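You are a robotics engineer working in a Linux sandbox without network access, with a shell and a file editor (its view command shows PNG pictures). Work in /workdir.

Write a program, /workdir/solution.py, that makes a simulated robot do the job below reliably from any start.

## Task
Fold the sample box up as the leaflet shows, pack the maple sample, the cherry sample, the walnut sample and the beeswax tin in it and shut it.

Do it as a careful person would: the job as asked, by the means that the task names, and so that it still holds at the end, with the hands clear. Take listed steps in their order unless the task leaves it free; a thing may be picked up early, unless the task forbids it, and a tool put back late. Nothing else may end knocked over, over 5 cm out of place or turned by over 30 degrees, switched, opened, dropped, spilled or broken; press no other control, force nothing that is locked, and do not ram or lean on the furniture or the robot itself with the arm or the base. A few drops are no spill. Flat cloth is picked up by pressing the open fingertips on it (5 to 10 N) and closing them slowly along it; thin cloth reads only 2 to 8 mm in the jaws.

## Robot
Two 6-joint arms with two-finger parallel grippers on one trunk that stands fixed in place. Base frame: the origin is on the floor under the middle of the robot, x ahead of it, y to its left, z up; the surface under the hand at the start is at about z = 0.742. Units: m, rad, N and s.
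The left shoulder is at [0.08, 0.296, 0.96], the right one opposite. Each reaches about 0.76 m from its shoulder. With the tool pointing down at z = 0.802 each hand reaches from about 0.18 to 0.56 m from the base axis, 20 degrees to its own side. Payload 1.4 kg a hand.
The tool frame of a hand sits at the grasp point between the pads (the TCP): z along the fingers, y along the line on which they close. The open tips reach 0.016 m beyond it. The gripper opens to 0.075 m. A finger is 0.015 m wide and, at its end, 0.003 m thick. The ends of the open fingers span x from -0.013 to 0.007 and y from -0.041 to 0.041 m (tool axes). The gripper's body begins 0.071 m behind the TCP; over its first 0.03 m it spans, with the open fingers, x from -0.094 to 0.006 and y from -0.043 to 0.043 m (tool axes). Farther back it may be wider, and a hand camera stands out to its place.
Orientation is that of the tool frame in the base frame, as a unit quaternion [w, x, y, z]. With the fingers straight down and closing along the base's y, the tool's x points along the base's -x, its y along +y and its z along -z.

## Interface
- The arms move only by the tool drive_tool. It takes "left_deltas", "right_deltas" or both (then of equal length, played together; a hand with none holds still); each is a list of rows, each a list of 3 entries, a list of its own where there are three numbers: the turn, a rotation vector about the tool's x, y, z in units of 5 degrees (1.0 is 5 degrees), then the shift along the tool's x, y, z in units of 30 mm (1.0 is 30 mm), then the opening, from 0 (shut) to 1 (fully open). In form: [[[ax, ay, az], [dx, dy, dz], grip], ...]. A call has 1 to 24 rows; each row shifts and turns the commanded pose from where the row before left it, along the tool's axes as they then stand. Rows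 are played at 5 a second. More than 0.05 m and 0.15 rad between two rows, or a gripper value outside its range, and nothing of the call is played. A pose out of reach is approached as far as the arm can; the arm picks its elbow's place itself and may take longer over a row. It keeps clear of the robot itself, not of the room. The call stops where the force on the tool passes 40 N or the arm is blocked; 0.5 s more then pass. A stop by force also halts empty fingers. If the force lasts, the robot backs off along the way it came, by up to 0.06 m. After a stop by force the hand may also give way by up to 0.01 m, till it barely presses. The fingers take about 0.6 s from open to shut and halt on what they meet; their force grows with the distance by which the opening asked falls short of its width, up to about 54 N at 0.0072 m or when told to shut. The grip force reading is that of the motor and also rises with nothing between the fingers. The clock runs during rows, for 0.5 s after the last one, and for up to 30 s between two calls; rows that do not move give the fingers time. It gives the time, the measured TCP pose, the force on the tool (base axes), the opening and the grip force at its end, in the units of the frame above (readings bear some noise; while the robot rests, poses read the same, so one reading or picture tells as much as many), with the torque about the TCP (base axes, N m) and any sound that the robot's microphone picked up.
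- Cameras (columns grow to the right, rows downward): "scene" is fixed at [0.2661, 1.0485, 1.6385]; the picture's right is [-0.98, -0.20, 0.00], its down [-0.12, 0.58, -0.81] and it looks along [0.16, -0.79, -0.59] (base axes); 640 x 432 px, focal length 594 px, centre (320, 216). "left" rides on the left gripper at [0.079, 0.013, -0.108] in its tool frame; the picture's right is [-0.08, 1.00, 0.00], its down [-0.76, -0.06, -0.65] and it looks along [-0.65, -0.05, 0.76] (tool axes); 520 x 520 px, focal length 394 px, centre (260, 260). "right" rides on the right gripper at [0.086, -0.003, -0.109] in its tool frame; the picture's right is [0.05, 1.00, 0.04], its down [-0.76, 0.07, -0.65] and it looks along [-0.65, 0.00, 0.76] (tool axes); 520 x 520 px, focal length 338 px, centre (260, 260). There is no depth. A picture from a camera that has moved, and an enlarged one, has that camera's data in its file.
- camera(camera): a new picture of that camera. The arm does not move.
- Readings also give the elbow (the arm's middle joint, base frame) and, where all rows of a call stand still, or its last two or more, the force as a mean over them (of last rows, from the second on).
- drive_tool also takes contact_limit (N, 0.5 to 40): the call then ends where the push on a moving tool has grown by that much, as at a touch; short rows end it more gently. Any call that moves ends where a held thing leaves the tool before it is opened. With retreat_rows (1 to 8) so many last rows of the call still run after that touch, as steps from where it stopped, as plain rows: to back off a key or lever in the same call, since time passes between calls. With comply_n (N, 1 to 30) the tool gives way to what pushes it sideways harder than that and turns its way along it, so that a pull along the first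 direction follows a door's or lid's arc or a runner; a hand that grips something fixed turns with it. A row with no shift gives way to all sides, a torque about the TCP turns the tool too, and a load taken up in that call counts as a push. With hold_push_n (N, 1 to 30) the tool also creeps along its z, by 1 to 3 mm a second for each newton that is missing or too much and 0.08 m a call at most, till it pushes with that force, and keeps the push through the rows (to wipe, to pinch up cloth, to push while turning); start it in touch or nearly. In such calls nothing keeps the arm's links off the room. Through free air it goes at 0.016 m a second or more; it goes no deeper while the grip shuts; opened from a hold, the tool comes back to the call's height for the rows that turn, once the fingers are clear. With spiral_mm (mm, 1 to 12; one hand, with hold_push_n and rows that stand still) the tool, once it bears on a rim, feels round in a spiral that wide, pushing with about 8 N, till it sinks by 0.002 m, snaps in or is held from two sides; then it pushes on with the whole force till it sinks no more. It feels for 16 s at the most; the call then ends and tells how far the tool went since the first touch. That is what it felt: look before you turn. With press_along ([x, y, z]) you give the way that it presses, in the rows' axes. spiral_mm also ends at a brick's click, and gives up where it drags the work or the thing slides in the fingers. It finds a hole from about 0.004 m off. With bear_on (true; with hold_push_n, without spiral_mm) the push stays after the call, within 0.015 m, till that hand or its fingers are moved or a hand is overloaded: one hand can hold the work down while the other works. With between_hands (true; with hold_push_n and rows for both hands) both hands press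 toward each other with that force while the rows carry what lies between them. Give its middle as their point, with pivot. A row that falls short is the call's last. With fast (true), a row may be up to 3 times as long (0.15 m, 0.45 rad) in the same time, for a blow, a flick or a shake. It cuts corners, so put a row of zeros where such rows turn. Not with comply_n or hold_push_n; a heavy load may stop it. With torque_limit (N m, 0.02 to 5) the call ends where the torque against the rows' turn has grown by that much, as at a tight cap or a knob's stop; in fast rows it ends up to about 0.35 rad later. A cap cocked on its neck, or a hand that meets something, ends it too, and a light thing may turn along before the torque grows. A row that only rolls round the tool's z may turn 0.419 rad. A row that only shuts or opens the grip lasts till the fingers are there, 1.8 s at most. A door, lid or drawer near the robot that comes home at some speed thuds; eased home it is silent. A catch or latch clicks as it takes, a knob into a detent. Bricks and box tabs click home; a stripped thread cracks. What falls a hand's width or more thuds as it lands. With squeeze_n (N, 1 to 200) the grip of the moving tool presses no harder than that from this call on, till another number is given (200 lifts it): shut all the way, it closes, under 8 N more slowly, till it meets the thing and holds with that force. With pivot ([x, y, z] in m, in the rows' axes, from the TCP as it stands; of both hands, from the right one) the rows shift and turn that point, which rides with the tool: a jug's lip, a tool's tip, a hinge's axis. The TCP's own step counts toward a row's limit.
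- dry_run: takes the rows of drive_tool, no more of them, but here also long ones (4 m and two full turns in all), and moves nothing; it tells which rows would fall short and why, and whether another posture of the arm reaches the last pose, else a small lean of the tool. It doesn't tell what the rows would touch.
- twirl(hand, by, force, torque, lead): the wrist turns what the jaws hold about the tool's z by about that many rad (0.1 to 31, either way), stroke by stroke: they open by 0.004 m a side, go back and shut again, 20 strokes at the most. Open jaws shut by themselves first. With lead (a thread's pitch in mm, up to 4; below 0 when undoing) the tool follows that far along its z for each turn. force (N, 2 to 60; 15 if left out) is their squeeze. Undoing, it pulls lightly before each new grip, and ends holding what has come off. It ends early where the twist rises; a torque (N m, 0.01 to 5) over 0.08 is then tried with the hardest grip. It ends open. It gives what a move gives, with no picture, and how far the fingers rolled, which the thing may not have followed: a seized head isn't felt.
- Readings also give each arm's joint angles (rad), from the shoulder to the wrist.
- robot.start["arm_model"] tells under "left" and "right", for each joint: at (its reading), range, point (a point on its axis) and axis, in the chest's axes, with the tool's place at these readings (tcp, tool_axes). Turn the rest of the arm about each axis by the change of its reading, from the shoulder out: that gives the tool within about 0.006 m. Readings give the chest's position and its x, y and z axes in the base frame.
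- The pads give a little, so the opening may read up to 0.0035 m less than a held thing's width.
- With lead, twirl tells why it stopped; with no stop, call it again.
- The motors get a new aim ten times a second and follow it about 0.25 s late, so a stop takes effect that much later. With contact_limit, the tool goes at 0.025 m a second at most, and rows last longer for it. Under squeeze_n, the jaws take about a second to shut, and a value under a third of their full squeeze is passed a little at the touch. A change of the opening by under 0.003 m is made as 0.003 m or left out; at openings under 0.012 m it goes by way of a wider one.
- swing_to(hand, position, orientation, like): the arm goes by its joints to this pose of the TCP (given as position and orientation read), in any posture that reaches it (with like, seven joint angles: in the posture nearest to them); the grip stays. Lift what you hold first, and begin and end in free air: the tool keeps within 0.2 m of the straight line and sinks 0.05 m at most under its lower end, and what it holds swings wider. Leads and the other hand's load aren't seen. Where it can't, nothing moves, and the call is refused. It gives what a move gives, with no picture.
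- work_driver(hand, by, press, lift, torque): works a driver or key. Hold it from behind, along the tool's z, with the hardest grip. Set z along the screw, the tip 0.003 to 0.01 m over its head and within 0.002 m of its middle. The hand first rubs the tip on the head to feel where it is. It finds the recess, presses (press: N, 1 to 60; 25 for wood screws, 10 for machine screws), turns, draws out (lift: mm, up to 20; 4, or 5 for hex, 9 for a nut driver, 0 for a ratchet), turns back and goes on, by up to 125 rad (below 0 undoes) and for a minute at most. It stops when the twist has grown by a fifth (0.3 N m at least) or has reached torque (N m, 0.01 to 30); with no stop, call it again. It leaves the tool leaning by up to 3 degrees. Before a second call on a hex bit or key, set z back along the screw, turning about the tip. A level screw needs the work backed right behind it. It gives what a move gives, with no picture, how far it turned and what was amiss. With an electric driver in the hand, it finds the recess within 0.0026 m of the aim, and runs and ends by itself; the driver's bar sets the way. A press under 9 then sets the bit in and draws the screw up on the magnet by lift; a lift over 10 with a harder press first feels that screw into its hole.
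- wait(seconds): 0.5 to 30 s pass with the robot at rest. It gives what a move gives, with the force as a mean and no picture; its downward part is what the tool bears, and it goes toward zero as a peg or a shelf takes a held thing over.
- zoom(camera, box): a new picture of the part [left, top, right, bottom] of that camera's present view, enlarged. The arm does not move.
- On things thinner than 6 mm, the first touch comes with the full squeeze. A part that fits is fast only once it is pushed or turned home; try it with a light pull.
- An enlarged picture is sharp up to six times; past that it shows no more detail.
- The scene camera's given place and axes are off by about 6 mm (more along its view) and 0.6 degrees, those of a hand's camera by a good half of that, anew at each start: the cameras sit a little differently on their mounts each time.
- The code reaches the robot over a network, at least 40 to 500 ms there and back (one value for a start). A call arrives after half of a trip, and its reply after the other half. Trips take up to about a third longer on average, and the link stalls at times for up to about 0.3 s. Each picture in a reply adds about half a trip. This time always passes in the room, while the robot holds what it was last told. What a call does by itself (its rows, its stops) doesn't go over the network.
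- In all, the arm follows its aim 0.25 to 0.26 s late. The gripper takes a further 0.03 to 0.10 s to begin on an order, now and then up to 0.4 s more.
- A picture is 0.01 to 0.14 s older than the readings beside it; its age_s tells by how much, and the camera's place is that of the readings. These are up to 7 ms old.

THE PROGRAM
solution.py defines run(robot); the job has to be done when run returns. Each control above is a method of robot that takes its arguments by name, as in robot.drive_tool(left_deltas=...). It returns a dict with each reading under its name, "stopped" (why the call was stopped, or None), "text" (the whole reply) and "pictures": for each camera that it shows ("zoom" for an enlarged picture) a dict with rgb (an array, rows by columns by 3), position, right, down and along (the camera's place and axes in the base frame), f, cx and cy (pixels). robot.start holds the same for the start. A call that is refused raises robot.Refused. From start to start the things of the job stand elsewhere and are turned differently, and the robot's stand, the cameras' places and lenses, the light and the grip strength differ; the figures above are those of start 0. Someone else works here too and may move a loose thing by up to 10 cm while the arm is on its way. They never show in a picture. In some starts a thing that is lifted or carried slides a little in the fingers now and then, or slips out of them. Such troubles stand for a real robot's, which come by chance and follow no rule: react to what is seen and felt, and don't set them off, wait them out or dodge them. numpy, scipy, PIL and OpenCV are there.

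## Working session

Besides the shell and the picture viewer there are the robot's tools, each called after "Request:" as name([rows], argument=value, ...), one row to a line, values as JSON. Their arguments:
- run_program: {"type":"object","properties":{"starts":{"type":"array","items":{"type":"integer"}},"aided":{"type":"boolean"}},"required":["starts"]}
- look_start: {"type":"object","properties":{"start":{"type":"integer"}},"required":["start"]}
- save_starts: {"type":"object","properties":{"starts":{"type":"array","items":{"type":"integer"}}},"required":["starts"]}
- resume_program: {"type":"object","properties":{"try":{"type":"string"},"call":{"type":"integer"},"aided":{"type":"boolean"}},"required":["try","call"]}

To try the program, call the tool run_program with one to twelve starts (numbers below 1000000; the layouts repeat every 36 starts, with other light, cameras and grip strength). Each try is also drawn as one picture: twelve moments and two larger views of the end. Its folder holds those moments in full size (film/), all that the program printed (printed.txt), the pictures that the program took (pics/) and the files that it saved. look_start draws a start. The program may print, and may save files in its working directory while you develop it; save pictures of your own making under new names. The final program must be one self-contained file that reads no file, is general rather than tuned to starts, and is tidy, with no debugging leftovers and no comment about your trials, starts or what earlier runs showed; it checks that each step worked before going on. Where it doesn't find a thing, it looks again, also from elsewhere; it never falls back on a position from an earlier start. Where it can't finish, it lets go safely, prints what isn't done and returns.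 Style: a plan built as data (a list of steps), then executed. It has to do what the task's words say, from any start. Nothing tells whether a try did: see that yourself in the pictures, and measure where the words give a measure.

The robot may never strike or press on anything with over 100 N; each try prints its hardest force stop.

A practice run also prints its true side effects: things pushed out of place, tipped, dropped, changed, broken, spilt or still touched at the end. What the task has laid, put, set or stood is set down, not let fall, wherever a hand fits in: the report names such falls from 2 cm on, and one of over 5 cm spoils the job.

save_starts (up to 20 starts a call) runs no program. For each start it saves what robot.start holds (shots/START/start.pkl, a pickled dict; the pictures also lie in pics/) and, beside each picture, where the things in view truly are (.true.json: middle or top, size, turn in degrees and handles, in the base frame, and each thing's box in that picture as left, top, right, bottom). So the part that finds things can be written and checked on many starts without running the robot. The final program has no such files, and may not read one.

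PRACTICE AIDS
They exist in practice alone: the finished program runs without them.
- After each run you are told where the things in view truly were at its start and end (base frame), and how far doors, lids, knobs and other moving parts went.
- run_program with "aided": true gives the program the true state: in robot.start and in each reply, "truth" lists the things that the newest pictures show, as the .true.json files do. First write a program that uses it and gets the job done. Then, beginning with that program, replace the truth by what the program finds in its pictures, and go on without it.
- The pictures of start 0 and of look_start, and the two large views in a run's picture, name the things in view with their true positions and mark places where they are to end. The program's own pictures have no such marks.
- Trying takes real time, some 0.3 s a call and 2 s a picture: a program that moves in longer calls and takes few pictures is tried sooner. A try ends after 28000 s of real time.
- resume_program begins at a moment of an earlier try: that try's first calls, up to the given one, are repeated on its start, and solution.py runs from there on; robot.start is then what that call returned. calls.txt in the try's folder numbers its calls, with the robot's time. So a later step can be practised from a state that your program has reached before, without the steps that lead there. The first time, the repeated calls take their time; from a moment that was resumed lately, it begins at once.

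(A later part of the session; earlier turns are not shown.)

```bash
cd /workdir && sed -n 1,330p src/fold.py
```

```text
# ---------------------------------------------------------------- folding

ROLLED = ("front wall", "wall top", "inner wall")
# Where the base lies for the work: how far toward the front's hand, least distance from the robot,
# and how much table there has to be round some points of its middle line, given by how far they lie toward the lid.
STATIONS = {"first": (0.07, 0.44, 0.19, (-0.03, 0.17)), "front": (0.07, 0.395, 0.09, (-0.03, 0.17)),
            "back": (-0.01, 0.395, 0.09, (-0.11, 0.09)), "wing": (-0.01, 0.395, 0.132, (0.2, 0.23))}
# Angles of back wall and lid as both are lifted by their free edge.
RISING = ((0, 0), (1, 1), (4, 4), (11, 10), (19, 15), (32, 16), (48, 16), (64, 16), (79, 16), (90, 17))
CLOSING = {"back wall": (12, 98), "lid": (5, 95), "flap": (20, 100)}
STAND_OFF = pose(None, (0.03, 0, -0.06))


def springback(angle):
    """By how many degrees a crease opens again after it was bent that far."""
    return min(angle, 0.42 * angle + 6)


def corner_drop(R):
    """How far the middle of a leaning fingertip stands above its lower corner."""
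    return 0.005 * abs(R[2, 0]) * EZ


class Crease:
    """A panel's crease, at the spot where a finger works it."""

    DEPTH, BEHIND = 0.014, 0.012

    def __init__(self, carton, name, spot=(0, 0)):
        panel, T = carton.panels[name], carton.place
        self.name, self.width = name, np.ptp(panel.corners @ panel.axis)
        self.length = max(np.max((carton.panels[other].corners - panel.crease) @ panel.out) for other in carton.carried_by(name))
        self.span, self.radius = self.length + self.BEHIND, self.length - self.DEPTH
        self.out, self.axis = T[:3, :3] @ panel.out, T[:3, :3] @ panel.axis
        self.origin = apply(T, panel.crease)
        self.origin += self.axis * (self.axis @ (carton.at(*spot, 0) - self.origin))

    def radial(self, angle):
        return cosd(angle) * self.out + sind(angle) * EZ

    def normal(self, angle):
        return self.radial(angle + 90)

    def finger(self, R, gap):
        """The tip of the outer finger's pad in the tool frame."""
        return TIP + np.sign(R[:, 1] @ self.out) * gap / 2 * EY

    def straddles(self):
        """(Cost, orientation) of a hand whose jaws close across the crease."""
        for side, lean in itertools.product((1, -1), range(-40, 41, 10)):
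            yield lean ** 2 / 30, turn(self.out, lean) @ tool_axes(-EZ, side * self.axis)

    def above(self, R):
        return tip_at(R, self.origin + 0.02 * self.out + 0.08 * EZ)

    def pinched(self, R, roll):
        """The pose with the inner fingertip on the card just behind the crease and the outer one at the panel's edge."""
        point = self.origin - self.BEHIND * self.out + CARD / 2 * EZ + corner_drop(R)
        return tip_at(turn(self.axis, roll) @ R, point, self.finger(R, -self.span))

    def pinching(self, R, roll, opening=None, push=4, press=23):
        return Goal(self.pinched(R, roll), -press * EZ - push * self.out, self.finger(R, -self.span), opening, 2)

    def pushed(self, angle, moment=0.0):
        """Where the tip of a finger is that holds the panel at an angle, and the force that it needs."""
        face = self.origin - CARD / 2 * self.normal(angle)
        if angle > 90:
            return face + self.radius * self.radial(angle), moment / self.radius * (self.normal(angle) - 0.25 * self.radial(angle))
        way, depth = self.normal(max(angle, 80)), min(self.DEPTH, self.length * sind(angle))
        return face + self.length * self.radial(angle) - depth * EZ, moment / self.length * way / (way @ self.normal(angle))

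    def stages(self, R, start, peak):
        """Poses that a hand passes as it pushes the panel from one angle to another."""
        return [self.above(R)] + [tip_at(R, self.pushed(angle)[0] + outside * self.out, self.finger(R, gap))
                                  for angle, gap, outside in ((start, 0.066, 0.008), (min(80, peak), 0.035, 0), (peak, 0.035, 0))]

    def held_at(self, point):
        """The angle at which the panel is held by a finger with its tip at this point, and the tip's distance from the crease."""
        run, rise = (point - self.origin) @ self.out, (point - self.origin) @ EZ
        radius = max(np.hypot(run, rise), CARD)
        if run > CARD / 2:
            return np.degrees(np.arccos(min(1, (run - CARD / 2) / self.length))), radius
        return np.degrees(np.arctan2(-run, rise) + np.arcsin(CARD / 2 / radius)) + 90, radius


class Job(Bench):
    stiffness = 0.026

    def hand(self, role):
        """The hand at the box's "front" or the one at its "lid"."""
        return HANDS[(role == "lid") == (self.carton.near > 0)]

    def lies_at(self, target, within):
        middle = pose(None, (0, 0.07, 0))
        miss = difference(self.carton.place @ middle, target @ middle)
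        print('   station miss', miss[:2]*1000, np.degrees(miss[5:])) #D
        return np.linalg.norm(miss[:2]) < within and abs(miss[5]) < 4 * within

    def slide(self, station):
        """Drags the flat blank to a station with the fingertips of both hands."""
        carton, rig, target, middle = self.carton, self.rig, self.workplace(station), pose(None, (0, 0.07, 0))
        for _ in range(4):
            if self.lies_at(target, 0.015):
                return
            motions = [blend(carton.place @ middle, target @ middle, share) @ inverse(carton.place @ middle)
                       for share in np.linspace(0, 1.08, 7)]
            ways = {}
            for hand in HANDS:
                self.park(hand)
                self.set_gap(hand, 0)
            for role, lidwards in (("front", (-60, -105)), ("lid", (200, 260, 305))):
                hand, options = self.hand(role), []
                for nearer, lidward in itertools.product((0, 65), lidwards):
                    track = [apply(motion, carton.at(nearer, lidward, 1.5)) for motion in motions]
                    points = (track[0] + 0.03 * EZ, *track[::3], track[-1] + 0.06 * EZ)
                    options += [Option(2 * cost + nearer / 30, [tip_at(R, point) for point in points], (R, track))
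                                for cost, R in self.leanings(hand, track[3], 30) if self.tabletop.room(np.array(track)) > 0.015]
                option = self.choose(hand, options, still=2)
                self.travel(hand, option.postures[0])
                R, track = option.detail
                pull = 5 * (track[-1] - track[0]) / max(0.008, np.linalg.norm(track[-1] - track[0]))
                ways[hand] = [Goal(option.poses[1], -11 * EZ, TIP)] + [Goal(tip_at(R, p), pull - 11 * EZ, TIP) for p in track[1:]]
            rig.move({hand: [Goal(way[0].pose)] + way for hand, way in ways.items()}, speed=0.03)
            for _ in range(3):
                lags = {hand: (apply(way[-1].pose, TIP) - apply(rig.tool(hand), TIP)) * (1, 1, 0) for hand, way in ways.items()}
                print('    lags', [l*1000 for l in lags.values()]) #D
                if np.abs(list(lags.values())).max() < 0.005:
                    break
                rig.move({hand: Goal(pose(None, np.clip(lag, -0.02, 0.02)) @ rig.aim(hand), rig.arms[hand].load[:3], TIP)
                          for hand, lag in lags.items()}, speed=0.03)
            stand = {hand: rig.tool(hand) for hand in HANDS}
            rig.move({hand: [Goal(T, -7 * EZ, TIP), Goal(T), Goal(raised(T, 0.05), rows=3)] for hand, T in stand.items()})
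            carton.place = target.copy()
            self.inspect(self.hand("front"), 0.12)
        raise Failure("the blank doesn't slide to its place")

    def haul(self, station, handles, within=0.012):
        """Draws the box to a station by one of its walls."""
        hand, rig, carton, target = self.hand("front"), self.rig, self.carton, self.workplace(station)
        for _ in range(3):
            if self.lies_at(target, within):
                return
            motion = target @ inverse(carton.place)
            options = [Option(cost, [withdrawn(T), T, motion @ T, withdrawn(motion @ T)]) for cost, T in self.clasps(handles)]
            self.free_hands()
            self.park(other_hand(hand))
            option = self.choose(hand, options, 0.03, but=carton.carried_by(*handles), still=2)
            self.approach(hand, option, 0.034)
            T = self.clasp(hand, option, 0, 40)
            goal = Goal(target @ inverse(carton.place) @ T)
            rig.move({hand: goal}, speed=0.06, rest=1)
            self.settle(hand, goal, 0.003)
            self.let_go(hand)
            carton.place = target.copy()
            self.inspect(hand)
        raise Failure("the box doesn't come to its place")

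    def prise(self, name, firsts, seconds, least=13):
        """Starts the first panel: one hand springs its edge off the table in a pinch, so that the other gets a deeper bite."""
        rig, carton, starter, finisher = self.rig, self.carton, self.hand("lid"), self.hand("front")
        if carton.angles[name] >= least:
            return

        def options(spots, roll):
            for cost, *spot in spots:
                crease = Crease(carton, name, spot)
                yield from (Option(cost + more, [crease.above(R), crease.pinched(R, -5), crease.pinched(R, roll)], (R, spot))
                            for more, R in crease.straddles() if R[2, 0] < (0.4 if roll > 10 else 1))

        self.free_hands()
        second, first = self.team(self.feasible(finisher, options(seconds, 34), 0.07, press=22),
                                  self.feasible(starter, options(firsts, 6), 0.063, press=22))
        self.approach(starter, first, 0.063)
        self.approach(finisher, second, 0.07, joining=True)
        self.recheck(*HANDS)
        self.unsure = {name: (0, 50)}
        (R, start), (S, finish) = ((option.detail[0], Crease(carton, name, option.detail[1])) for option in (first, second))
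        push = self.feel_edge(starter, R, start)
        rig.move({starter: [start.pinching(R, -4.5, push=push, press=10), start.pinching(R, -3.5)]})
        s1(self, starter, start.finger(R, start.span), 'pressed'); print(angles(rig.robot)) #D
        self.bite(starter, R, start, -3.5, start.span - 0.0032)
        rig.move({starter: [start.pinching(R, roll) for roll in (0, 3, 6)]})
        print('     sprung', rig.gap(starter), rig.reply[starter+'_gripper_force'], angles(rig.robot)) #D
        finish.origin += finish.out * (finish.out @ (start.origin - finish.origin))
        rig.move({finisher: [Goal(raised(finish.pinched(S, -1), 0.02)), Goal(finish.pinched(S, -1)), finish.pinching(S, -1, push=0)]}, speed=0.06)
        s1(self, finisher, finish.finger(S, -rig.gap(finisher)), 'pressed'); print(angles(rig.robot)) #D
        self.bite(finisher, S, finish, -1, finish.span)
        peek(self, finisher, 'bitten') #D
        rig.move({starter: start.pinching(R, 6, 0.072, 0), finisher: finish.pinching(S, 0)})
        self.let_go(starter, 0.08)
        print('     alone', rig.gap(finisher), rig.reply[finisher+'_gripper_force'], angles(rig.robot)) #D
        tighter = rig.arms[finisher].grip * 0.075 - 0.0032
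        rig.move({finisher: [finish.pinching(S, roll, tighter if roll > 17 else None) for roll in range(2, 35, 4)]})
        print('     peak', rig.gap(finisher), rig.reply[finisher+'_gripper_force'], angles(rig.robot)); s1(self, finisher, finish.finger(S, -rig.gap(finisher))) #D
        rig.move({finisher: [*(finish.pinching(S, roll) for roll in (26, 18, 12)), finish.pinching(S, 9, 0.072, 0)]})
        self.let_go(finisher, 0.08)
        self.watch(*HANDS, reach=0.03)
        if carton.angles[name] < least:
            raise Failure(f"the {name} doesn't come off the table")

    def feel_edge(self, hand, R, crease):
        """Sets the outer fingertip on the table and slides it in till it shoves a flat panel's edge. Gives the push that this took."""
        rig, tip, tipped, push = self.rig, crease.finger(R, crease.span), turn(crease.axis, -6) @ R, 1.5
        edge = crease.pushed(0)[0] + corner_drop(R)
        over = Goal(tip_at(tipped, edge + 0.008 * (crease.out + EZ), tip))
        rig.move({hand: over}, speed=0.08)
        self.settle(hand, over, 0.002)
        for step in (0.008, 0.003, 0.003, 0.003, 0.003):
            rig.move({hand: Goal(raised(rig.aim(hand), -step))}, speed=0.04, rest=2)
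            s1(self, hand, tip, 'touch') #D
            if rig.push(hand, tip)[2] < -1.8:
                break
        inside = vec(*(edge - 0.005 * crease.out)[:2], apply(rig.tool(hand), tip)[2])
        for _ in range(8):
            rig.move({hand: Goal(tip_at(tipped, inside, tip), -1.3 * EZ - push * crease.out, tip, rows=2)}, speed=0.02, rest=1)
            s1(self, hand, tip, 'edge %.1f' % push) #D
            if (apply(rig.tool(hand), tip) - inside) @ crease.out < 0.0015:
                break
            push += 0.6
        crease.origin += (np.eye(3) - np.outer(crease.axis, crease.axis)) @ (apply(rig.tool(hand), tip) - edge)
        return push

    def bite(self, hand, R, crease, roll, gap):
        """Closes the jaws of a pinching hand step by step, till they squeeze the panel."""
        for closer in np.arange(3) * 0.0032:
            self.rig.move({hand: crease.pinching(R, roll, gap - closer)}, rest=1)
            print('     bite', self.rig.gap(hand), self.rig.reply[hand+'_gripper_force'], angles(self.rig.robot)) #D
            if self.rig.reply[hand + "_gripper_force"] > 9:
                return
        if self.rig.reply[hand + "_gripper_force"] < 6:
            raise Failure(f"the jaws get no hold of the {crease.name}")

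    def lever(self, role, name, pins, handles, tilt, lags=(0,), least=12):
        """Starts a flat panel's crease: one hand pins the panel to the table, the other tilts the box up by a wall."""
        hand, rig, carton = self.hand(role), self.rig, self.carton
        crease, risen, options = Crease(carton, name), copy.copy(carton), []
        if carton.angles[name] >= least:
            return

        def tilted(T, angle, lag=0.0):
            """A pose that goes along with the box, but for a share of the turn, by which the wall bends or swivels in the jaws."""
            pivot = T[:3, 3] if abs(T[:3, 1] @ crease.axis) > 0.7 else apply(withdrawn(T, -0.028), TIP)
            return about(crease.origin, turn(crease.axis, -angle)) @ about(pivot, turn(crease.axis, lag * angle)) @ T

        for (cost, T), lag in itertools.product(self.clasps(handles), lags):
            options.append(Option(cost + 40 * lag, [withdrawn(T), T, tilted(T, tilt / 2, lag), tilted(T, tilt, lag)], lag))
        risen.place = tilted(carton.place, tilt)
        self.free_hands()
        lifters = self.feasible(hand, options, 0.03, but=carton.carried_by(*handles))
        option = self.hold(other_hand(hand), pins, lifters, 27, risen.blocks(but=carton.carried_by(name)))
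        lag, rest = option.detail, tilt - springback(tilt)
        print('    lag', lag) #D
        self.approach(hand, option, 0.034, joining=True)
        T, crease = self.clasp(hand, option, 0, 13 if lag else 30), Crease(carton, name)
        self.unsure = {name: (0, 45)}
        rig.move({hand: [Goal(tilted(T, angle, lag), 1.5 * EZ) for angle in np.linspace(0, tilt, 6)[1:]]}, speed=0.06, rest=1)
        s1(self, hand) #D
        peek(self, tag='lever') #D
        rig.move({hand: [Goal(tilted(T, angle, lag)) for angle in np.linspace(tilt, rest, 4)]}, speed=0.08)
        self.let_go(other_hand(hand), 0.08)
        rig.move({hand: [Goal(tilted(T, angle, lag)) for angle in np.linspace(rest, 0, 4)]}, speed=0.06, rest=1)
        self.let_go(hand)
        self.watch(*HANDS)
        if carton.angles[name] < least:
            raise Failure(f"the {name} stays flat")

    def hoist(self, name, holds, handles, tilt, least=10):
        """Starts a flat panel's crease: one hand holds the base down, the other lifts the lid by a standing panel."""
        hand, rig, carton = self.hand("lid"), self.rig, self.carton
        if carton.angles[name] >= least:
            return

        def lifted(T, angle):
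            crease = Crease(carton, name)
            return about(crease.origin, turn(crease.axis, angle - carton.angles[name])) @ T

        options = [Option(cost, [withdrawn(T), T, lifted(T, tilt / 2), lifted(T, tilt)]) for cost, T in self.clasps(handles)]
        self.free_hands()
        option = self.hold(other_hand(hand), holds, self.feasible(hand, options, 0.03, but=list(handles)), 15)
        self.approach(hand, option, 0.034, joining=True)
        T, rest = self.clasp(hand, option, 0, 30), tilt - springback(tilt)
        self.unsure = {name: (0, 45), "lid": (-10, 25)}
        rig.move({hand: [Goal(lifted(T, angle), EZ) for angle in np.linspace(carton.angles[name], tilt, 6)]}, speed=0.1, rest=1)
        s1(self, hand); peek(self, tag='lever') #D
        rig.move({hand: [Goal(lifted(T, angle)) for angle in np.linspace(tilt, rest, 4)]}, speed=0.1, rest=1)
        self.let_go(hand)
        carton.angles[name] = rest
        self.watch(hand)
        if carton.angles[name] < least:
            raise Failure(f"the {name} stays flat")

    def sweep(self, hand, R, crease, peak):
        """Pushes a raised panel over to an angle with the pad of one finger, and eases it back."""
        rig, start = self.rig, self.carton.angles[crease.name]
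        wide, lift = max(0.035, crease.length * cosd(start) + 0.019), corner_drop(R)

        def goal(angle, share=1.0, extra=0.0):
            gap = np.interp(angle, (start, max(80, start + 1)), (wide, 0.035))
            point, force = crease.pushed(angle, self.stiffness * crease.width * springback(max(angle, 90)))
            tip, force = crease.finger(R, gap), force * np.interp(angle - start, (0, 25), (0.8, 1.05 if angle <= 90 else 0.95))
            return Goal(tip_at(R, point + lift, tip), share * force + extra * unit(force), tip, gap)

        first = goal(start, 0)
        beside = pose(None, 0.008 * crease.out) @ first.pose
        rig.move({hand: [Goal(withdrawn(beside, 0.035), opening=first.opening), Goal(beside), first]}, speed=0.06)
        angle, extra = start, 0.0
        if start < 60:
            rig.move({hand: [goal(angle) for angle in (start, *np.linspace(start, 60, 7))]}, speed=0.02)
            angle = 60
            s1(self, hand, crease.finger(R, rig.gap(hand)), '60') #D
        for _ in range(18):
            aim = min(angle + 10, peak)
            rig.move({hand: goal(aim, min(1, (aim - start) / springback(aim)), extra)}, speed=0.02)
            before, (angle, radius) = angle, crease.held_at(apply(rig.tool(hand), crease.finger(R, rig.gap(hand))) - lift)
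            print('     ~ %.0f is %.0f r %.0f' % (aim, angle, 1000 * radius), 'ff', dirn(self, rig.arms[hand].load[:3]), 'push', dirn(self, rig.push(hand, crease.finger(R, 0.035))), true_angle(self, crease.name)) #D
            if angle > min(peak - 1.5, 165) or radius > crease.length + 0.003 or (extra == 16 and angle < before + 0.3):
                break
            crease.radius = crease.length - np.clip(crease.length - radius + 0.002, 0.01, crease.DEPTH)
            extra = np.clip(extra + np.interp(angle, (100, 140), (0.08, 0.4)) * max(aim + 3 - angle, -3), -2, 0 if before <= 80 < angle else 16)
        if peak > 165:
            angle = peak
            rig.move({hand: goal(peak, 1, 12)}, speed=0.02, rest=3)
        peek(self, hand, 'peak') #D
        rest = angle - springback(angle)
        back = [goal(step, max(0, 0.7 * (step - rest) / (angle - rest))) for step in np.linspace(angle, rest - 12, 8)]
        rig.move({hand: back + [Goal(withdrawn(back[-1].pose, 0.045)), Goal(crease.above(R))]}, speed=0.05, rest=1)
        self.carton.angles[crease.name] = rest
```

```bash
cd /workdir && sed -n 331,548p src/fold.py
```

```text
    def nudge(self, hand, R, crease, angle):
        """Pushes a panel that leans in too far back to an angle, with the inner finger."""
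        def goal(angle, depth=0.008):
            point = crease.origin + crease.length * crease.radial(angle) - CARD / 2 * crease.out - depth * EZ
            return Goal(tip_at(R, point, crease.finger(R, -0.035)))

        clear = self.carton.angles[crease.name] + 12
        self.rig.move({hand: [goal(clear, -0.02), goal(clear), goal(angle)]}, speed=0.04, rest=1)
        self.settle(hand, goal(angle))
        self.rig.move({hand: [goal(clear), goal(clear, -0.02), Goal(crease.above(R))]}, speed=0.05, rest=1)

    def fold(self, role, name, spots, holds, peak, least, most=180):
        """Folds a panel over to a peak angle, at one of the spots, so that it stays between two angles."""
        hand, carton, options = self.hand(role), self.carton, []
        if least <= carton.angles[name] <= most:
            return
        for cost, *spot in spots:
            crease = Crease(carton, name, spot)
            options += [Option(cost + more, crease.stages(R, carton.angles[name], peak), (R, spot)) for more, R in crease.straddles()]
        self.free_hands()
        option = self.hold(other_hand(hand), holds, self.feasible(hand, options, 0.06, carton.carried_by(name), press=22, pressing=-1))
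        (R, spot), aim = option.detail, (least + most) / 2
        self.travel(hand, option.postures[0])
        self.recheck(hand)
        for _ in range(4):
            self.unsure = {name: (0, 120), **{ear: (-55, 5) for ear in carton.carried_by(name)[1:]}}
            if carton.angles[name] < least:
                self.sweep(hand, R, Crease(carton, name, spot), peak)
                self.watch(hand)
            else:
                self.set_gap(hand, 0.035)
                self.nudge(hand, R, Crease(carton, name, spot), aim)
                self.watch(hand)
                aim += (least + most) / 2 - carton.angles[name]
            if least <= carton.angles[name] <= most:
                return
        raise Failure(f"the {name} doesn't stay up")

    def on_ear(self, name, angle, facing, lean):
        """The pose of a hand that has an ear between its jaws."""
        ear = self.carton.panels[name]
        up = self.carton.panels[ear.parent].out
        R = turn(ear.axis, max(0, -angle)) @ tool_axes(-up, facing * ear.out) @ turn(EY, lean)
        return (self.carton.frames({name: angle, ear.parent: 92})[name]
                @ tip_at(R, ear.crease + (0.041 + 0.003 * facing) * ear.out + 0.045 * up, vec(-0.007, 0, -0.002)))

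    def twist(self, name, holds, peak=72, least=22):
        """Starts an ear's crease by twisting it inward between the jaws."""
        hand, rig, carton = self.hand("front"), self.rig, self.carton
        side, start, options = carton.panels[name].parent, carton.angles[name], []
        if start >= least:
            return
        for facing, lean in itertools.product((1, -1), range(-30, 31, 15)):
            poses = [self.on_ear(name, angle, facing, lean) for angle in (start, 40, peak + 15)]
            options.append(Option(abs(lean) / 2, [raised(poses[0], 0.05), *poses, raised(poses[1], 0.05)], (facing, lean)))
        self.free_hands()
        option = self.hold(other_hand(hand), holds, self.feasible(hand, options, 0.026, but=[name, side]))
        self.approach(hand, option, 0.04, joining=True)
        self.recheck(hand)

        def grasp(angle):
            return self.on_ear(name, angle, *option.detail)

        for _ in range(3):
            self.unsure = {side: (55, 100), name: (-45, 90)}
            first, start, rest = grasp(carton.angles[name]), max(carton.angles[name], 0), peak - 4 - springback(peak)
            rig.move({hand: [Goal(raised(first, 0.04)), Goal(first), Goal(grasp(start), opening=0.02), Goal(grasp(start), opening=0.005, rows=3)]}, speed=0.06)
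            rig.move({hand: [Goal(grasp(angle)) for angle in np.linspace(start, peak, 7)]}, speed=0.04, rest=1)
            s1(self, hand); print('      ', np.degrees(difference(rig.aim(hand), rig.tool(hand))[3:]), angles(rig.robot)) #D
            rig.move({hand: [Goal(grasp(angle), opening=gap) for angle, gap in np.linspace((peak - 5, 0.013), (rest, 0.03), 4)]
                      + [Goal(raised(grasp(rest), 0.05))]}, speed=0.06, rest=1)
            carton.angles[name] = rest
            self.watch(hand)
            if carton.angles[name] >= least:
                return
            peak += 12
        raise Failure(f"the {name} doesn't stay in")

    def nip(self, role, name, holds, peak=169, least=85):
        """Pushes an ear round with one finger, and nips it against its side so that both stay square."""
        hand, rig, carton = self.hand(role), self.rig, self.carton
        lidward = carton.panels[name].out[1]
        side = Crease(carton, carton.panels[name].parent, (0, 78 * lidward))
        if carton.angles[name] >= least:
            return

        def goal(R, angle, nipped=None):
            inward = nipped + 0.004 if nipped else 0.038 * sind(angle)
            gap = nipped + 0.003 if nipped else max(0, inward + 0.014)
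            point = side.origin - inward * side.out + carton.way(0, 0.038 * cosd(angle) * lidward, 0.047)
            return Goal(tip_at(R, point, side.finger(R, -gap) - (0.005, 0, 0.015)), opening=gap)

        def first(R):
            return goal(R, carton.angles[name] - 35).pose

        options = [Option(cost, [raised(first(R), 0.04), first(R), goal(R, 90).pose, goal(R, 165).pose, raised(goal(R, 60).pose, 0.05)], R)
                   for cost, R in side.straddles() if abs(R[2, 0]) < 0.4]
        self.free_hands()
        hold = self.hold_by if carton.locked else self.hold
        option = hold(other_hand(hand), holds, self.feasible(hand, options, 0.052, but=[name, side.name]))
        R = option.detail
        self.approach(hand, option, goal(R, carton.angles[name] - 35).opening, joining=True)
        self.recheck(hand)
        for _ in range(3):
            self.unsure, side = {name: (-45, 130)}, Crease(carton, side.name, (0, 78 * lidward))
            way = [goal(R, angle) for angle in np.linspace(carton.angles[name] - 35, 100, 7)]
            closing = [goal(R, *stage) for stage in ((115, 0.034), (135, 0.026), (165, 0.05 * sind(peak)))]
            rig.move({hand: [Goal(raised(first(R), 0.04)), *way, *closing]}, speed=0.05, rest=3)
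            s1(self, hand); print('      ', angles(rig.robot)); peek(self, hand, 'nip') #D
            rig.move({hand: [*closing[1::-1], goal(R, 90), goal(R, 60), Goal(raised(goal(R, 60).pose, 0.05))]}, speed=0.05, rest=1)
            carton.angles.update({name: peak - springback(peak), side.name: 89.5})
            self.watch(hand)
            if carton.angles[name] >= least:
                return
            peak = min(peak + 4, 173)
        raise Failure(f"the {name} doesn't stay in")

    def rolling(self, R, angles, gap):
        """The goal for the leading finger that holds the front wall, its top and the inner wall at these angles."""
        carton, depth, total = self.carton, 0.019, sum(angles)
        frames, inward = carton.frames(dict(zip(ROLLED, angles))), carton.way(0, 1, 0)
        T = frames["inner wall"]
        contact = apply(T, (0, -0.1873 + depth * np.interp(total, (100, 120), (0, 1)), -CARD / 2))
        tip = contact - np.interp(total, (100, 120), (1, 0)) * (min(depth, contact[2] - self.table) * EZ + 0.27 * depth * inward) - 0.003 * inward
        force = np.interp(angles[0], (15, 60), (3.8, 2.6)) * inward + np.interp(angles[0], (0, 30, 85), (1, 0, -1.5)) * EZ
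        point = TIP + np.sign(R[:, 1] @ inward) * gap / 2 * EY
        return Goal(tip_at(R, tip + corner_drop(R), point), force, point, gap)

    def straddling(self, R, lidward, up, push=0.0, press=0.0, gap=0.066):
        """The goal for the inner finger of a hand whose jaws close across the front wall."""
        carton = self.carton
        tip = TIP + np.sign(R[:, 1] @ carton.way(0, 1, 0)) * gap / 2 * EY
        return Goal(tip_at(R, carton.at(0, lidward, up) + corner_drop(R), tip), carton.way(0, push, -press), tip, gap)

    def roll_front(self, holds):
        """Folds the front wall up, rolls it over the ears and locks its tabs in their slots."""
        hand, carton, crease = self.hand("front"), self.carton, Crease(self.carton, "wall top")
        braced = ("near side", "far side", "near front ear", "far front ear")
        if carton.locked:
            return
        options = [Option(cost, [crease.above(R), *(self.rolling(R, angles, 0.045).pose
                                                    for angles in ((0, 15, 0), (45, 40, 5), (90, 60, 10), (90, 90, 80)))], R)
                   for cost, R in crease.straddles()]
        self.free_hands()
        option = self.hold(other_hand(hand), holds, self.feasible(hand, options, 0.066, but=ROLLED))
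        R, start = option.detail, vec(*(carton.angles[name] for name in ROLLED))
        self.travel(hand, option.postures[0])
        self.recheck(hand)
        self.unsure = dict(zip(ROLLED, ((10, 91), (10, 95), (5, 105))))
        if start[0] < 80:
            (self.gather if start.sum() > 125 else self.curl)(hand, R, start)
            self.clinch(hand, R)
        carton.angles.update(zip((*ROLLED, *braced), (89.5, 84, 95.5, *[89.5] * 4)))
        if not self.seat_tabs(hand, R):
            self.inspect(hand)
            if carton.angles["front wall"] < 82:
                carton.angles.update({"wall top": 50, "inner wall": 60})
                raise Failure("the front wall doesn't stay rolled")
        carton.angles.update(zip((*ROLLED, *braced), (89.5, 84, 95.5, *[89.5] * 4)))
        carton.locked, self.unsure = {*ROLLED, *braced}, {}
        self.watch(hand)

    def curl(self, hand, R, start):
        """Pushes the front wall up by the inner wall's edge, and bends that over the ears."""
        rig, (wall, top, inner) = self.rig, start
        first = pose(None, self.carton.way(0, -0.007, 0)) @ self.rolling(R, start, 0.012).pose
        rig.move({hand: [Goal(raised(first, 0.03), opening=0.012), Goal(first)]}, speed=0.06)
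        stages = [(*start, 0.012), (wall + 6, top + 12, inner + 6, 0.012), (max(35, wall + 10), max(40, top + 12), inner + 11, 0.03),
                  (85, max(50, top + 22), inner + 11, 0.06)]
        rig.move({hand: [self.rolling(R, values[:3], values[3]) for a, b in zip(stages, stages[1:]) for values in np.linspace(a, b, 5)[1:]]}, speed=0.025)
        s2(self, hand, 'up') #D
        for press in (8, 8, 12, 15):
            over = [self.straddling(R, *stage) for stage in ((-51, 64, 1.5, 3.5), (-48, 54, 1.5, 5), (-48, 42, 1.5, press))]
            rig.move({hand: over}, speed=0.025, rest=1)
            s2(self, hand, 'over') #D
            if self.carton.measure(apply(rig.tool(hand), over[-1].point) - corner_drop(R))[2] < 46:
                return
            rig.move({hand: self.straddling(R, -54, 72, 2, 2)}, speed=0.025)
        raise Failure("the inner wall doesn't go over the ears")

    def gather(self, hand, R, start):
        """Pushes a rolled front wall that has sprung back up again with the outer finger, and gets the inner one over the inner wall."""
        stages = [(-13 - 51 * cosd(angle), 51 * sind(angle) - 8, push, 0, 0.07)
                  for angle, push in np.linspace((start[0], 1), (90, 3.5), 4)]
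        beside = [(stages[0][0] - 8, up, 0, 0, 0.07) for up in (75, stages[0][1])]
        self.rig.move({hand: [self.straddling(R, *stage) for stage in (*beside, *stages, (-13, 45, 3.5, 0, 0.07), (-39, 45, 3.5, 0, 0.044))]}, speed=0.03)
        s2(self, hand, 'gathered') #D

    def clinch(self, hand, R):
        """Squeezes the inner wall home at its foot. Its tabs drag on the base; tilting the jaws eases them."""
        rig, axis = self.rig, np.cross(self.carton.way(0, 1, 0), EZ)
        rig.move({hand: [self.straddling(R, -46, 36, 0.5, 5, 0.042), self.straddling(R, -52, 26, 0, 3, 0.034)]}, speed=0.025)
        for _ in range(3):
            rig.move({hand: self.straddling(R, -52, 4, 0, 4, 0.034)}, speed=0.025, rest=1)
            s2(self, hand, 'down') #D
            T = self.straddling(R, -70, 6, gap=0.013).pose
            for tilt in (0, 9):
                rig.move({hand: Goal(about(apply(T, TIP), turn(axis, tilt)) @ T, opening=0, rows=5)}, rest=4, squeeze_n=200)
                s2(self, hand, 'shut %d' % tilt) #D
                if rig.gap(hand) < 0.0115:
                    return rig.move({hand: [Goal(T, rows=2), Goal(T, opening=0.035, rows=3), Goal(raised(T, 0.06))]}, speed=0.06)
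            rig.move({hand: Goal(T, rows=3)}, rest=2)
            s2(self, hand, 'shut again') #D
            if rig.gap(hand) < 0.0115:
                return rig.move({hand: [Goal(T, rows=2), Goal(T, opening=0.035, rows=3), Goal(raised(T, 0.06))]}, speed=0.06)
        raise Failure("the inner wall doesn't go home")

    def seat_tabs(self, hand, R):
        """Presses on the top of the rolled wall till both tabs have clicked into their slots. Tells whether they have."""
        self.set_gap(hand, 0)
        for spot in ((0, -75.5), (30, -79), (-30, -72.5), (0, -77)):
            T = tip_at(R, self.carton.at(*spot, 54))
            self.rig.move({hand: [Goal(raised(T, 0.012)), Goal(T), Goal(T, -27 * EZ, TIP), Goal(T, -27 * EZ, TIP, rows=2),
                                  Goal(T), Goal(raised(T, 0.05))]}, speed=0.06)
            s2(self, hand, 'pressed %d' % self.rig.clicks) #D
            if self.rig.clicks >= 2:
                return True
        return False
```

```bash
cd /workdir && cat src/pack.py src/survey.py
```

```text
    # ------------------------------------------------------------ handling the things to pack

    def workplace(self, station):
        """The pose of the box at a station."""
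        (frontward, least, from_rim, lidwards), near = STATIONS[station], self.carton.near
        ahead = next(x for x in np.arange(least, 1, CELL) if x > 0.55 or from_rim < self.tabletop.from_rim[
            tuple(cells(np.array([(x, near * (frontward - lidward)) for lidward in lidwards])).T)].min())
        return pose(turn(EZ, 90 + 90 * near), (ahead, near * frontward, self.carton.place[2, 3]))

    def hand_for(self, name):
        return HANDS[int(self.items[name].place[1, 3] < 0)]

    def update_items(self, views):
        """Moves the known things to where these pictures show them; tells which were seen."""
        def unlike(pair):
            return self.items[pair[0]].unlike(pair[1])

        matched = {}
        for name, item in sorted(itertools.product(self.items, self.items_in(views)), key=unlike):
            if (name not in matched and name not in self.packed and item not in matched.values()
                    and item.is_round == self.items[name].is_round and unlike((name, item)) < 0.7):
                print('    seen', name, (item.place[:2, 3] - self.items[name].place[:2, 3]) * 1000, '%.2f' % unlike((name, item)), item.size[0] * 1000 // 1) #D
                matched[name], self.items[name].place = item, item.place
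        return list(matched)

    def sights(self, name, view):
        """Whether a picture shows a thing about where it should be, on whatever ground. Notes its place."""
        known, seen = self.items[name], copy.copy(self.items[name])
        bare = view.smooth[(view.warmth < -0.075) & (view.hidden == 0)]
        seen.fit(view, np.median(bare, axis=0) if len(bare) else None)
        print('    sights', name, 'q %.2f unlike %.2f' % (seen.quality, known.unlike(seen)), mm(self, seen.place[:3, 3])[:2], (seen.place - known.place)[:2, 3] * 1000) #D
        if seen.quality < 0.66 or len(bare) > 5000 and known.unlike(seen) > 0.85:
            return False
        known.place = seen.place
        return True

    def find_item(self, name):
        """Looks for a thing from above its last place, then all over the table."""
        hand, point = self.hand_for(name), self.items[name].place[:3, 3]
        self.viewpoint(hand, point, self.rig.arms[hand].chain.points[0] - point)
        if name in self.update_items([self.rig.look(hand)]):
            return
        self.park(other_hand(hand))
        for hands, jitter in (([hand], 0), ([other_hand(hand)], 0), (HANDS, 0.25)):
            if name in self.update_items(self.overview(hands, jitter)):
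                return
        raise Failure(f"the {name} isn't found")

    def plan_carry(self, hand, name, places):
        """Picks one of the places (cost, pose) and a grasp, as the tool's pose in the thing's frame, that suits it."""
        item, options = self.items[name], []
        neighbours = [other.block() for other in self.items.values() if other is not item]
        for heading, lean in itertools.product(range(0, 360, 30 if item.is_round else 180), range(-50, 31, 10)):
            R = turn(EZ, heading) @ tool_axes(-EZ, EX) @ turn(EY, lean)
            grasp = tip_at(R, (0.005 + 0.005 * abs(R[2, 0])) * EZ)
            taking = [item.place @ grasp @ STAND_OFF, item.place @ grasp, raised(item.place @ grasp, 0.04)]
            tips = np.column_stack([apply(taking[1], [TIP + side * (item.size[1] / 2 + 0.01) * EY for side in (1, -1)]), [0.003] * 2])
            crowding = max(0, 0.004 - min(block.clearance(tips) for block in neighbours)) * 1e4
            if self.postures(hand, taking):
                for cost, place in places:
                    place = place @ pose(turn(EZ, -heading))
                    options.append(Option(cost + abs(lean) / 2 + crowding, taking + [raised(place @ grasp, 0.07), place @ grasp], (grasp, place)))
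        option = self.choose(hand, options, item.size[1], but=[*self.items, *ROLLED, "near back ear", "far back ear"])
        return option.postures, *option.detail

    def take(self, name, places):
        """Picks a thing up and carries it to above one of the places. Gives the hand and that place."""
        item, rig = self.items[name], self.rig
        for _ in range(5):
            hand, expected = self.hand_for(name), item.place
            self.park(other_hand(hand))
            try:
                postures, grasp, place = self.plan_carry(hand, name, places)
            except Failure:
                self.draw_closer(hand, name)
                continue
            self.set_gap(hand, 0.075)
            self.travel(hand, postures[0])
            if name not in self.update_items([rig.look(hand)]):
                self.find_item(name)
            item.place = min((item.place @ pose(turn(EZ, angle)) for angle in range(0, 360, 1 if item.is_round else 180)),
                             key=lambda turned: abs(difference(expected, turned)[5]))
            if np.linalg.norm(difference(expected, item.place) * (1, 1, 0, 0, 0, 0.1)) > 0.025:
                continue
            self.travel(hand, postures[0])
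            T, wide = item.place @ grasp, min(0.075, item.size[1] + 0.022)
            rig.move({hand: [Goal(raised(T, 0.03), opening=wide), Goal(T)]}, speed=0.08)
            self.settle(hand, Goal(T), 0.002)
            rig.move({hand: Goal(rig.aim(hand), opening=0)}, rest=5, squeeze_n=22)
            grasp = pose(None, EY * -apply(inverse(item.place) @ rig.tool(hand), TIP)) @ inverse(item.place) @ rig.tool(hand)
            rig.move({hand: Goal(raised(T, 0.04))}, speed=0.08)
            print('    took', name, 'gap %.1f' % (rig.gap(hand) * 1000), apply(grasp, TIP) * 1000) #D
            if self.grips(hand, name):
                item.size = item.size * (1 if item.is_round else rig.gap(hand) / item.size[1])
                rig.arms[hand].held = item.balls(inverse(grasp))
                self.carried, self.grasp = name, grasp
                self.travel(hand, postures[3])
                return hand, place
        raise Failure(f"the {name} can't be picked up")

    def grips(self, hand, name):
        return abs(self.rig.gap(hand) - self.items[name].size[1]) < 0.008

    def put(self, hand, place, spare=0.018):
        """Lowers the held thing onto a place, opens the jaws by so much and rises."""
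        rig, name, T = self.rig, self.carried, place @ self.grasp
        rig.move({hand: Goal(raised(T, 0.06))}, speed=0.08)
        self.settle(hand, Goal(raised(T, 0.06)))
        lowered = raised(rig.aim(hand), -0.0615)
        if not self.grips(hand, name):
            raise Failure(f"the {name} has slipped out of the fingers")
        rig.move({hand: [Goal(raised(lowered, 0.02)), Goal(lowered, rows=3)]}, speed=0.05)
        s1(self, hand, tag='put') #D
        rig.move({hand: [Goal(lowered, opening=rig.gap(hand) + spare), Goal(lowered, rows=5), Goal(raised(lowered, 0.07))]},
                 speed=0.06, squeeze_n=200)
        self.items[name].place, self.carried, rig.arms[hand].held = place, None, np.zeros((0, 4))

    def draw_closer(self, hand, name):
        """Drags a thing that is too far off for a grasp toward the shoulder, with the fingertips on its top."""
        item, rig = self.items[name], self.rig
        home = (rig.arms[hand].chain.points[0] - item.place[:3, 3]) * (1, 1, 0)
        spot = apply(item.place, item.size * (0.25 * (item.place[:3, 0] @ unit(home)), 0, 1))
        options = []
        for aside, length in itertools.product(range(-45, 46, 15), (0.06, 0.1, 0.14)):
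            pull = turn(EZ, aside) @ unit(home)
            track = np.vstack([item.balls(pose(None, pull * length * share) @ item.place) for share in (0.33, 0.67, 1)])
            room = min(thing.clearance(track - (0, 0, 0.008, 0)) for thing in self.low_things([name])[1:] + [self.tabletop])
            options.append((abs(np.linalg.norm(home - pull * length) - 0.45) + 10 * max(0, 0.012 - room), aside, pull * length))
        pull = min(options)[2]
        options = [Option(cost, [tip_at(R, point) for point in (spot + 0.03 * EZ, spot, spot + pull, spot + pull + 0.05 * EZ)])
                   for cost, R in self.leanings(hand, spot, 60)]
        option = self.choose(hand, options, but=[name])
        self.approach(hand, option, 0)
        _, first, last, above = option.poses
        force = 3 * unit(pull) - 7 * EZ
        rig.move({hand: [Goal(first), Goal(first, -7 * EZ, TIP), Goal(first, force, TIP), Goal(last, force, TIP), Goal(last), Goal(above)]}, speed=0.05)
        print('    dragged', name, pull * 1000) #D
        item.place = pose(None, pull) @ item.place
        self.find_item(name)

    def clear_bench(self):
        """Sets the things to pack down within easy reach and out of the way of the folding."""
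        places = [*map(self.workplace, STATIONS)]
        needed = [Block(place, (-0.06, -0.24, -1), (0.06, 0.38, 1)) for place in places[1:]]
        places += [blend(self.carton.place, places[0], share) for share in (0.15, 0.4, 0.7)]
        needed += [Block(place, (-u, front, -1), (u, back, 1)) for place in places
                   for u, front, back in ((0.16, -0.16, 0.28), (0.11, -0.21, 0.345))]

        def reach(name, point):
            return np.linalg.norm((point - self.rig.arms[self.hand_for(name)].chain.points[0])[:2])

        def in_the_way(name, place, margin):
            return min(block.clearance(self.items[name].balls(place)) for block in needed) < margin

        def free_spots(name, heading, margin):
            item, others, spots = self.items[name], self.low_things([name])[1:], []
            for point in GROUND[42::3, ::2].reshape(-1, 3) + self.table * EZ:
                place = pose(turn(EZ, heading), point)
                if (0.22 < reach(name, point) < 0.54 and self.tabletop.room(item.corners(place)) > 0.008 + margin
                        and not in_the_way(name, place, margin)
                        and min(thing.clearance(item.balls(place)) for thing in others) > 0.016 + margin):
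                    spots.append((100 * (abs(point[1]) + abs(point[0] - 0.33)), place))
            return [(cost, place @ pose(turn(EZ, angle))) for cost, place in sorted(spots, key=lambda spot: spot[0])[:100:10]
                    for angle in range(0, 360, 90 if item.is_round else 180)]

        tended = set()
        for _ in range(8):
            names = [name for name, item in self.items.items() if in_the_way(name, item.place, -0.02 * (name in tended))
                     or reach(name, item.place[:3, 3]) > 0.48 and name not in tended]
            if not names:
                return
            name = min(names, key=lambda name: reach(name, self.items[name].place[:3, 3]))
            spots = free_spots(name, 0, 0.012) or sum((free_spots(name, heading, 0) for heading in (0, 45, 90, 135)), [])
            if spots:
                self.put(*self.take(name, spots))
                print('  staged', name, self.items[name].place[:2, 3] * 1000) #D
            tended.add(name)
        raise Failure("the things to pack stay in the way")

    def berth(self, name):
        """Where a thing goes in the box: the samples in a row from the front, the tin beside them, all clear of the wings."""
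        (length, width, _), across = 1000 * self.items[SAMPLES[0]].size, 1000 * self.items[TIN].size[0]
        end = 88 - (176 - length - across) / 3
        lidwards = dict(zip(SAMPLES, (-54 + width / 2, -45 + 1.5 * width, 72 - width / 2)))
        spot = (across / 2 - end, -15) if name == TIN else (0 if name == SAMPLES[2] else end - length / 2, lidwards[name])
        return pose(self.carton.place[:3, :3], self.carton.at(*spot, 1.5))

    def pack(self, name):
        """Sets a thing down in the open box."""
        carton = self.carton
        if name in self.packed:
            return
        self.free_hands()
        before = carton.place
        hand, place = self.take(name, [(0, self.berth(name) @ pose(turn(EZ, angle))) for angle in (0, 180)])
        self.recheck(hand)
        self.put(hand, carton.place @ inverse(before) @ place, 0.0036)
        self.rig.robot.tag = 'packed' #D
        inside = self.sights(name, self.rig.look(hand)) or self.sights(name, self.inspect(hand))
        self.rig.robot.tag = ''; items_truth(self) #D
        if not inside:
            raise Failure(f"the {name} isn't seen in the box")
        self.packed[name] = inverse(carton.place) @ self.items[name].place

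    def close_ranks(self):
        """Pushes the first two samples together toward the front wall, leaving a slot for the flap."""
        rig, carton, width = self.rig, self.carton, 1000 * self.items[SAMPLES[0]].size[1]
        hand, nearer = min(HANDS, key=lambda hand: abs(rig.tool(hand)[1, 3])), carton.measure(self.berth(SAMPLES[0])[:3, 3])[0]
        first, last = 2 * width - 34, 2 * width - 62 + 1.2 * (43 - width)
        option = self.choose(hand, [Option(cost, [tip_at(R, carton.at(nearer, *spot)) for spot in ((first, 70), (first, 9), (last, 9))])
                                    for cost, R in Crease(carton, "back wall").straddles()])
        self.approach(hand, option, 0)
        moved = self.recheck(hand)
        above, behind, ahead = (moved @ T for T in option.poses)
        rig.move({hand: [Goal(raised(behind, 0.02)), Goal(behind)]}, speed=0.06)
        pushing = Goal(ahead, carton.way(0, -0.4, 0), TIP)
        rig.move({hand: pushing}, speed=0.03, rest=1)
        self.settle(hand, pushing)
        s1(self, hand, tag='pushed') #D
        reached = carton.measure(apply(rig.tool(hand), TIP))[1]
        rig.move({hand: [Goal(behind), Goal(above)]}, speed=0.06)
        peek(self, hand, 'packed'); items_truth(self) #D
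        if reached > last + 4:
            raise Failure("the samples don't close up")

    # ------------------------------------------------------------ learning the arms' errors and the table

    def overview(self, hands, jitter=0.0):
        """Pictures of the whole table from high above."""
        views = []
        for hand in hands:
            self.set_gap(hand, 0.075)
            for q in OVERVIEW:
                self.travel(hand, q + jitter * vec(-1, 0, 0, 0, -0.5, 2))
                views.append(self.rig.look(hand))
            self.park(hand)
        return views + [self.rig.look_scene(GROUND[30:190:10, 25:380:10].reshape(-1, 3) + self.table * EZ)]

    def find_blank(self, views):
        """The rough pose of the flat blank; learns the cameras' tints from it."""
        blank, _ = match_blank(views, self.table, (0.45, 0), 0.3, range(0, 360, 4))
        around = GROUND[cv2.dilate(cells_within(apply(blank, outline_samples()[0])), disc(0.12)) > 0] + self.table * EZ
        for camera in self.rig.tints:
            own = [view for view in views if view.camera == camera]
            for view in own:
                view.balance(USUAL_TINT)
            warmth = np.concatenate([sample(view.warmth, view.pixels(around))[view.shows(view.pixels(around))] for view in own])
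            if len(warmth) > 2000 and np.ptp(np.percentile(warmth, (15, 80))) > 0.15:
                self.rig.tints[camera] = np.percentile(warmth, (15, 80))
            for view in own:
                view.balance(self.rig.tints[camera])
        ways_round = [blank, blank @ about(vec(0, 0.06, 0), turn(EZ, 180))]
        return max(ways_round, key=lambda guess: sum(match_near(view, guess)[1] for view in views))

    def survey_postures(self, hand, blank, count):
        """Postures, as unlike each other and the earlier ones as may be, from which a hand sees much of the blank."""
        arm, random = self.rig.arms[hand], np.random.default_rng(1)
        points, other = apply(blank, outline_samples()[0]), Balls(self.rig.balls(other_hand(hand)))
        view = View(self.rig.robot.start["pictures"][hand], hand)
        view.hide_solids(gripper_solids(0), 6, arm.mount)
        found = []
        for _ in range(12000):
            q = random.uniform((-0.5, -0.2, 0.35, -0.2, 0.7, -1.9), (1.4, 1.45, 2.4, 1.5, 2.4, 1.9))
            T = arm.chain.forward(q)
            if not 0.08 < T[2, 3] - self.table < 0.18 or np.linalg.norm(T[:2, 3] - points.mean(axis=0)[:2]) > 0.28:
                continue
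            seen = points[view.shows(view.pixels(points, T @ arm.mount))]
            if len(seen) > 170 and np.linalg.svd(seen - seen.mean(axis=0), compute_uv=False)[1] > 0.07 * len(seen) ** 0.5:
                balls = arm_balls(arm, q, 0)
                if (min(thing.clearance(balls) for thing in TRUNK) > 0.01
                        and min(thing.clearance(balls) for thing in self.low_things()[:1] + [self.tabletop, other]) > 0.06):
                    found.append(q)
        earlier = [arm.aim] + [view.joints for view, *_ in self.survey.sightings if view.camera == hand]
        rest, order = [], [arm.aim]
        for _ in range(min(count, len(found))):
            rest.append(found[np.argmax(cdist(found, earlier + rest, w=vec(3, 3, 2, 2, 3, 0.5)).min(axis=1))])
        while rest:
            order.append(rest.pop(np.argmin(cdist(rest, order[-1:]))))
        print('candidates', len(found)) #D
        return order[1:]

    def sight(self, views):
        """Adds pictures of the flat blank to the survey."""
        for view in views:
            blank = self.survey.blanks[-1]
            found = fit_blank(view, match_near(view, blank)[0])
            if found:
                d = difference(blank, view.place @ found[0]); print(view.camera[0], (d[:3]*1000).round(), np.degrees(d[3:]), end='; ') #D
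                self.survey.add(view, found)
            else: print('no', view.camera[0], end='; ') #D
        self.survey.solve()
        self.table = self.survey.blanks[-1][2, 3] - CARD / 2

    def tour(self, hand, count):
        self.set_gap(hand, 0)
        for q in self.survey_postures(hand, self.survey.blanks[-1], count):
            self.travel(hand, q, [floor(self.table + 0.035)])
            self.sight([self.rig.look(hand)])
        self.park(hand)

    def sight_fingertips(self, hand):
        """Adds to the survey where a hand's camera sees the fingertips, against the blank."""
        arm = self.rig.arms[hand]
        for lidward, height in ((0.05, 0.085), (0.15, 0.085), (0, 0.11), (0.1, 0.11)):
            point = apply(self.survey.blanks[-1], (0, lidward, 0))
            sight = unit(TIP - arm.mount[:3, 3])
            options = [Option(cost, [tip_at(R, point + R @ sight * height / (R @ sight)[2])])
                       for cost, R in self.leanings(hand, point) if (R @ sight)[2] < -0.4]
            self.travel(hand, self.choose(hand, options, 0.075, avoid=[self.tabletop]).postures[0], [floor(self.table + 0.035)])
            self.set_gap(hand, 0.075)
            opened = self.rig.look(hand)
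            self.set_gap(hand, 0)
            shut = self.rig.look(hand)
            tips = find_fingertips(opened, shut, arm.mount)
            if tips is not None:
                self.survey.fingertips[hand] = (opened.without_picture(), opened.gap - shut.gap, tips)
                self.sight([shut])
                return
        raise Failure(f"the {hand} camera doesn't see the fingertips")

    def map_table(self, views):
        for view in views:
            view.place = self.survey.place_of(view)
        self.tabletop = Tabletop(views, self.table, self.survey.blanks[-1])

    def look_around(self):
        """Finds the blank, learns from it where the arms and cameras truly are, and finds the things to pack."""
        views = []
        for hand in sorted(HANDS, key=lambda hand: -abs(self.rig.tool(hand)[1, 3])):
            self.park(hand)
        for jitter in (0, 0.15, 0.3):
            views += self.overview(HANDS, jitter)
            self.survey = Survey(self.rig, self.find_blank(views))
            self.sight(views)
            if len(self.survey.sightings) > 2:
                break
        else:
            raise Failure("the blank isn't found")
        self.map_table(views)
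        for hand in HANDS:
            self.sight_fingertips(hand)
            self.tour(hand, 5)
        self.carton = Carton(self.survey.blanks[-1])
        self.map_table(views)
        for jitter in (0.2, 0.35, None):
            if self.name_items(views):
                return
            if jitter:
                views += self.overview(HANDS, jitter)
        raise Failure("not all things to pack are found")

    def items_in(self, views):
        """The things that these pictures show on the table, the best seen first."""
        found = []
        for view in views:
            view.hide_solids(self.carton.solids(), 2)
            found += spot_items(view, self.table)
        distinct = []
        for item in sorted(found, key=lambda item: -item.quality):
            if self.tabletop.room(item.place[None, :3, 3]) > 0 and all(item.distance(other) > 0.035 for other in distinct):
                distinct.append(item)
        return distinct

    def name_items(self, views):
        """Tells the things to pack apart, if all of them are seen."""
        found = self.items_in(views)
        samples, tins = ([item for item in found if item.is_round == kind] for kind in (False, True))
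        if len(samples) < 3 or not tins:
            return False
        maple = max(samples[:3], key=lambda item: item.colour[1])
        walnut, cherry = sorted((item for item in samples[:3] if item is not maple), key=lambda item: item.colour[0])
        self.items = dict(zip((*SAMPLES, TIN), (maple, cherry, walnut, tins[0])))
        return True

    def recalibrate(self):
        self.survey.blanks.append(self.carton.place)
        for hand in HANDS:
            self.park(hand)
        self.sight([self.rig.look_scene(self.carton.corners())])
        for hand in HANDS:
            self.tour(hand, 7)
        self.carton.place = self.survey.blanks[-1]
```

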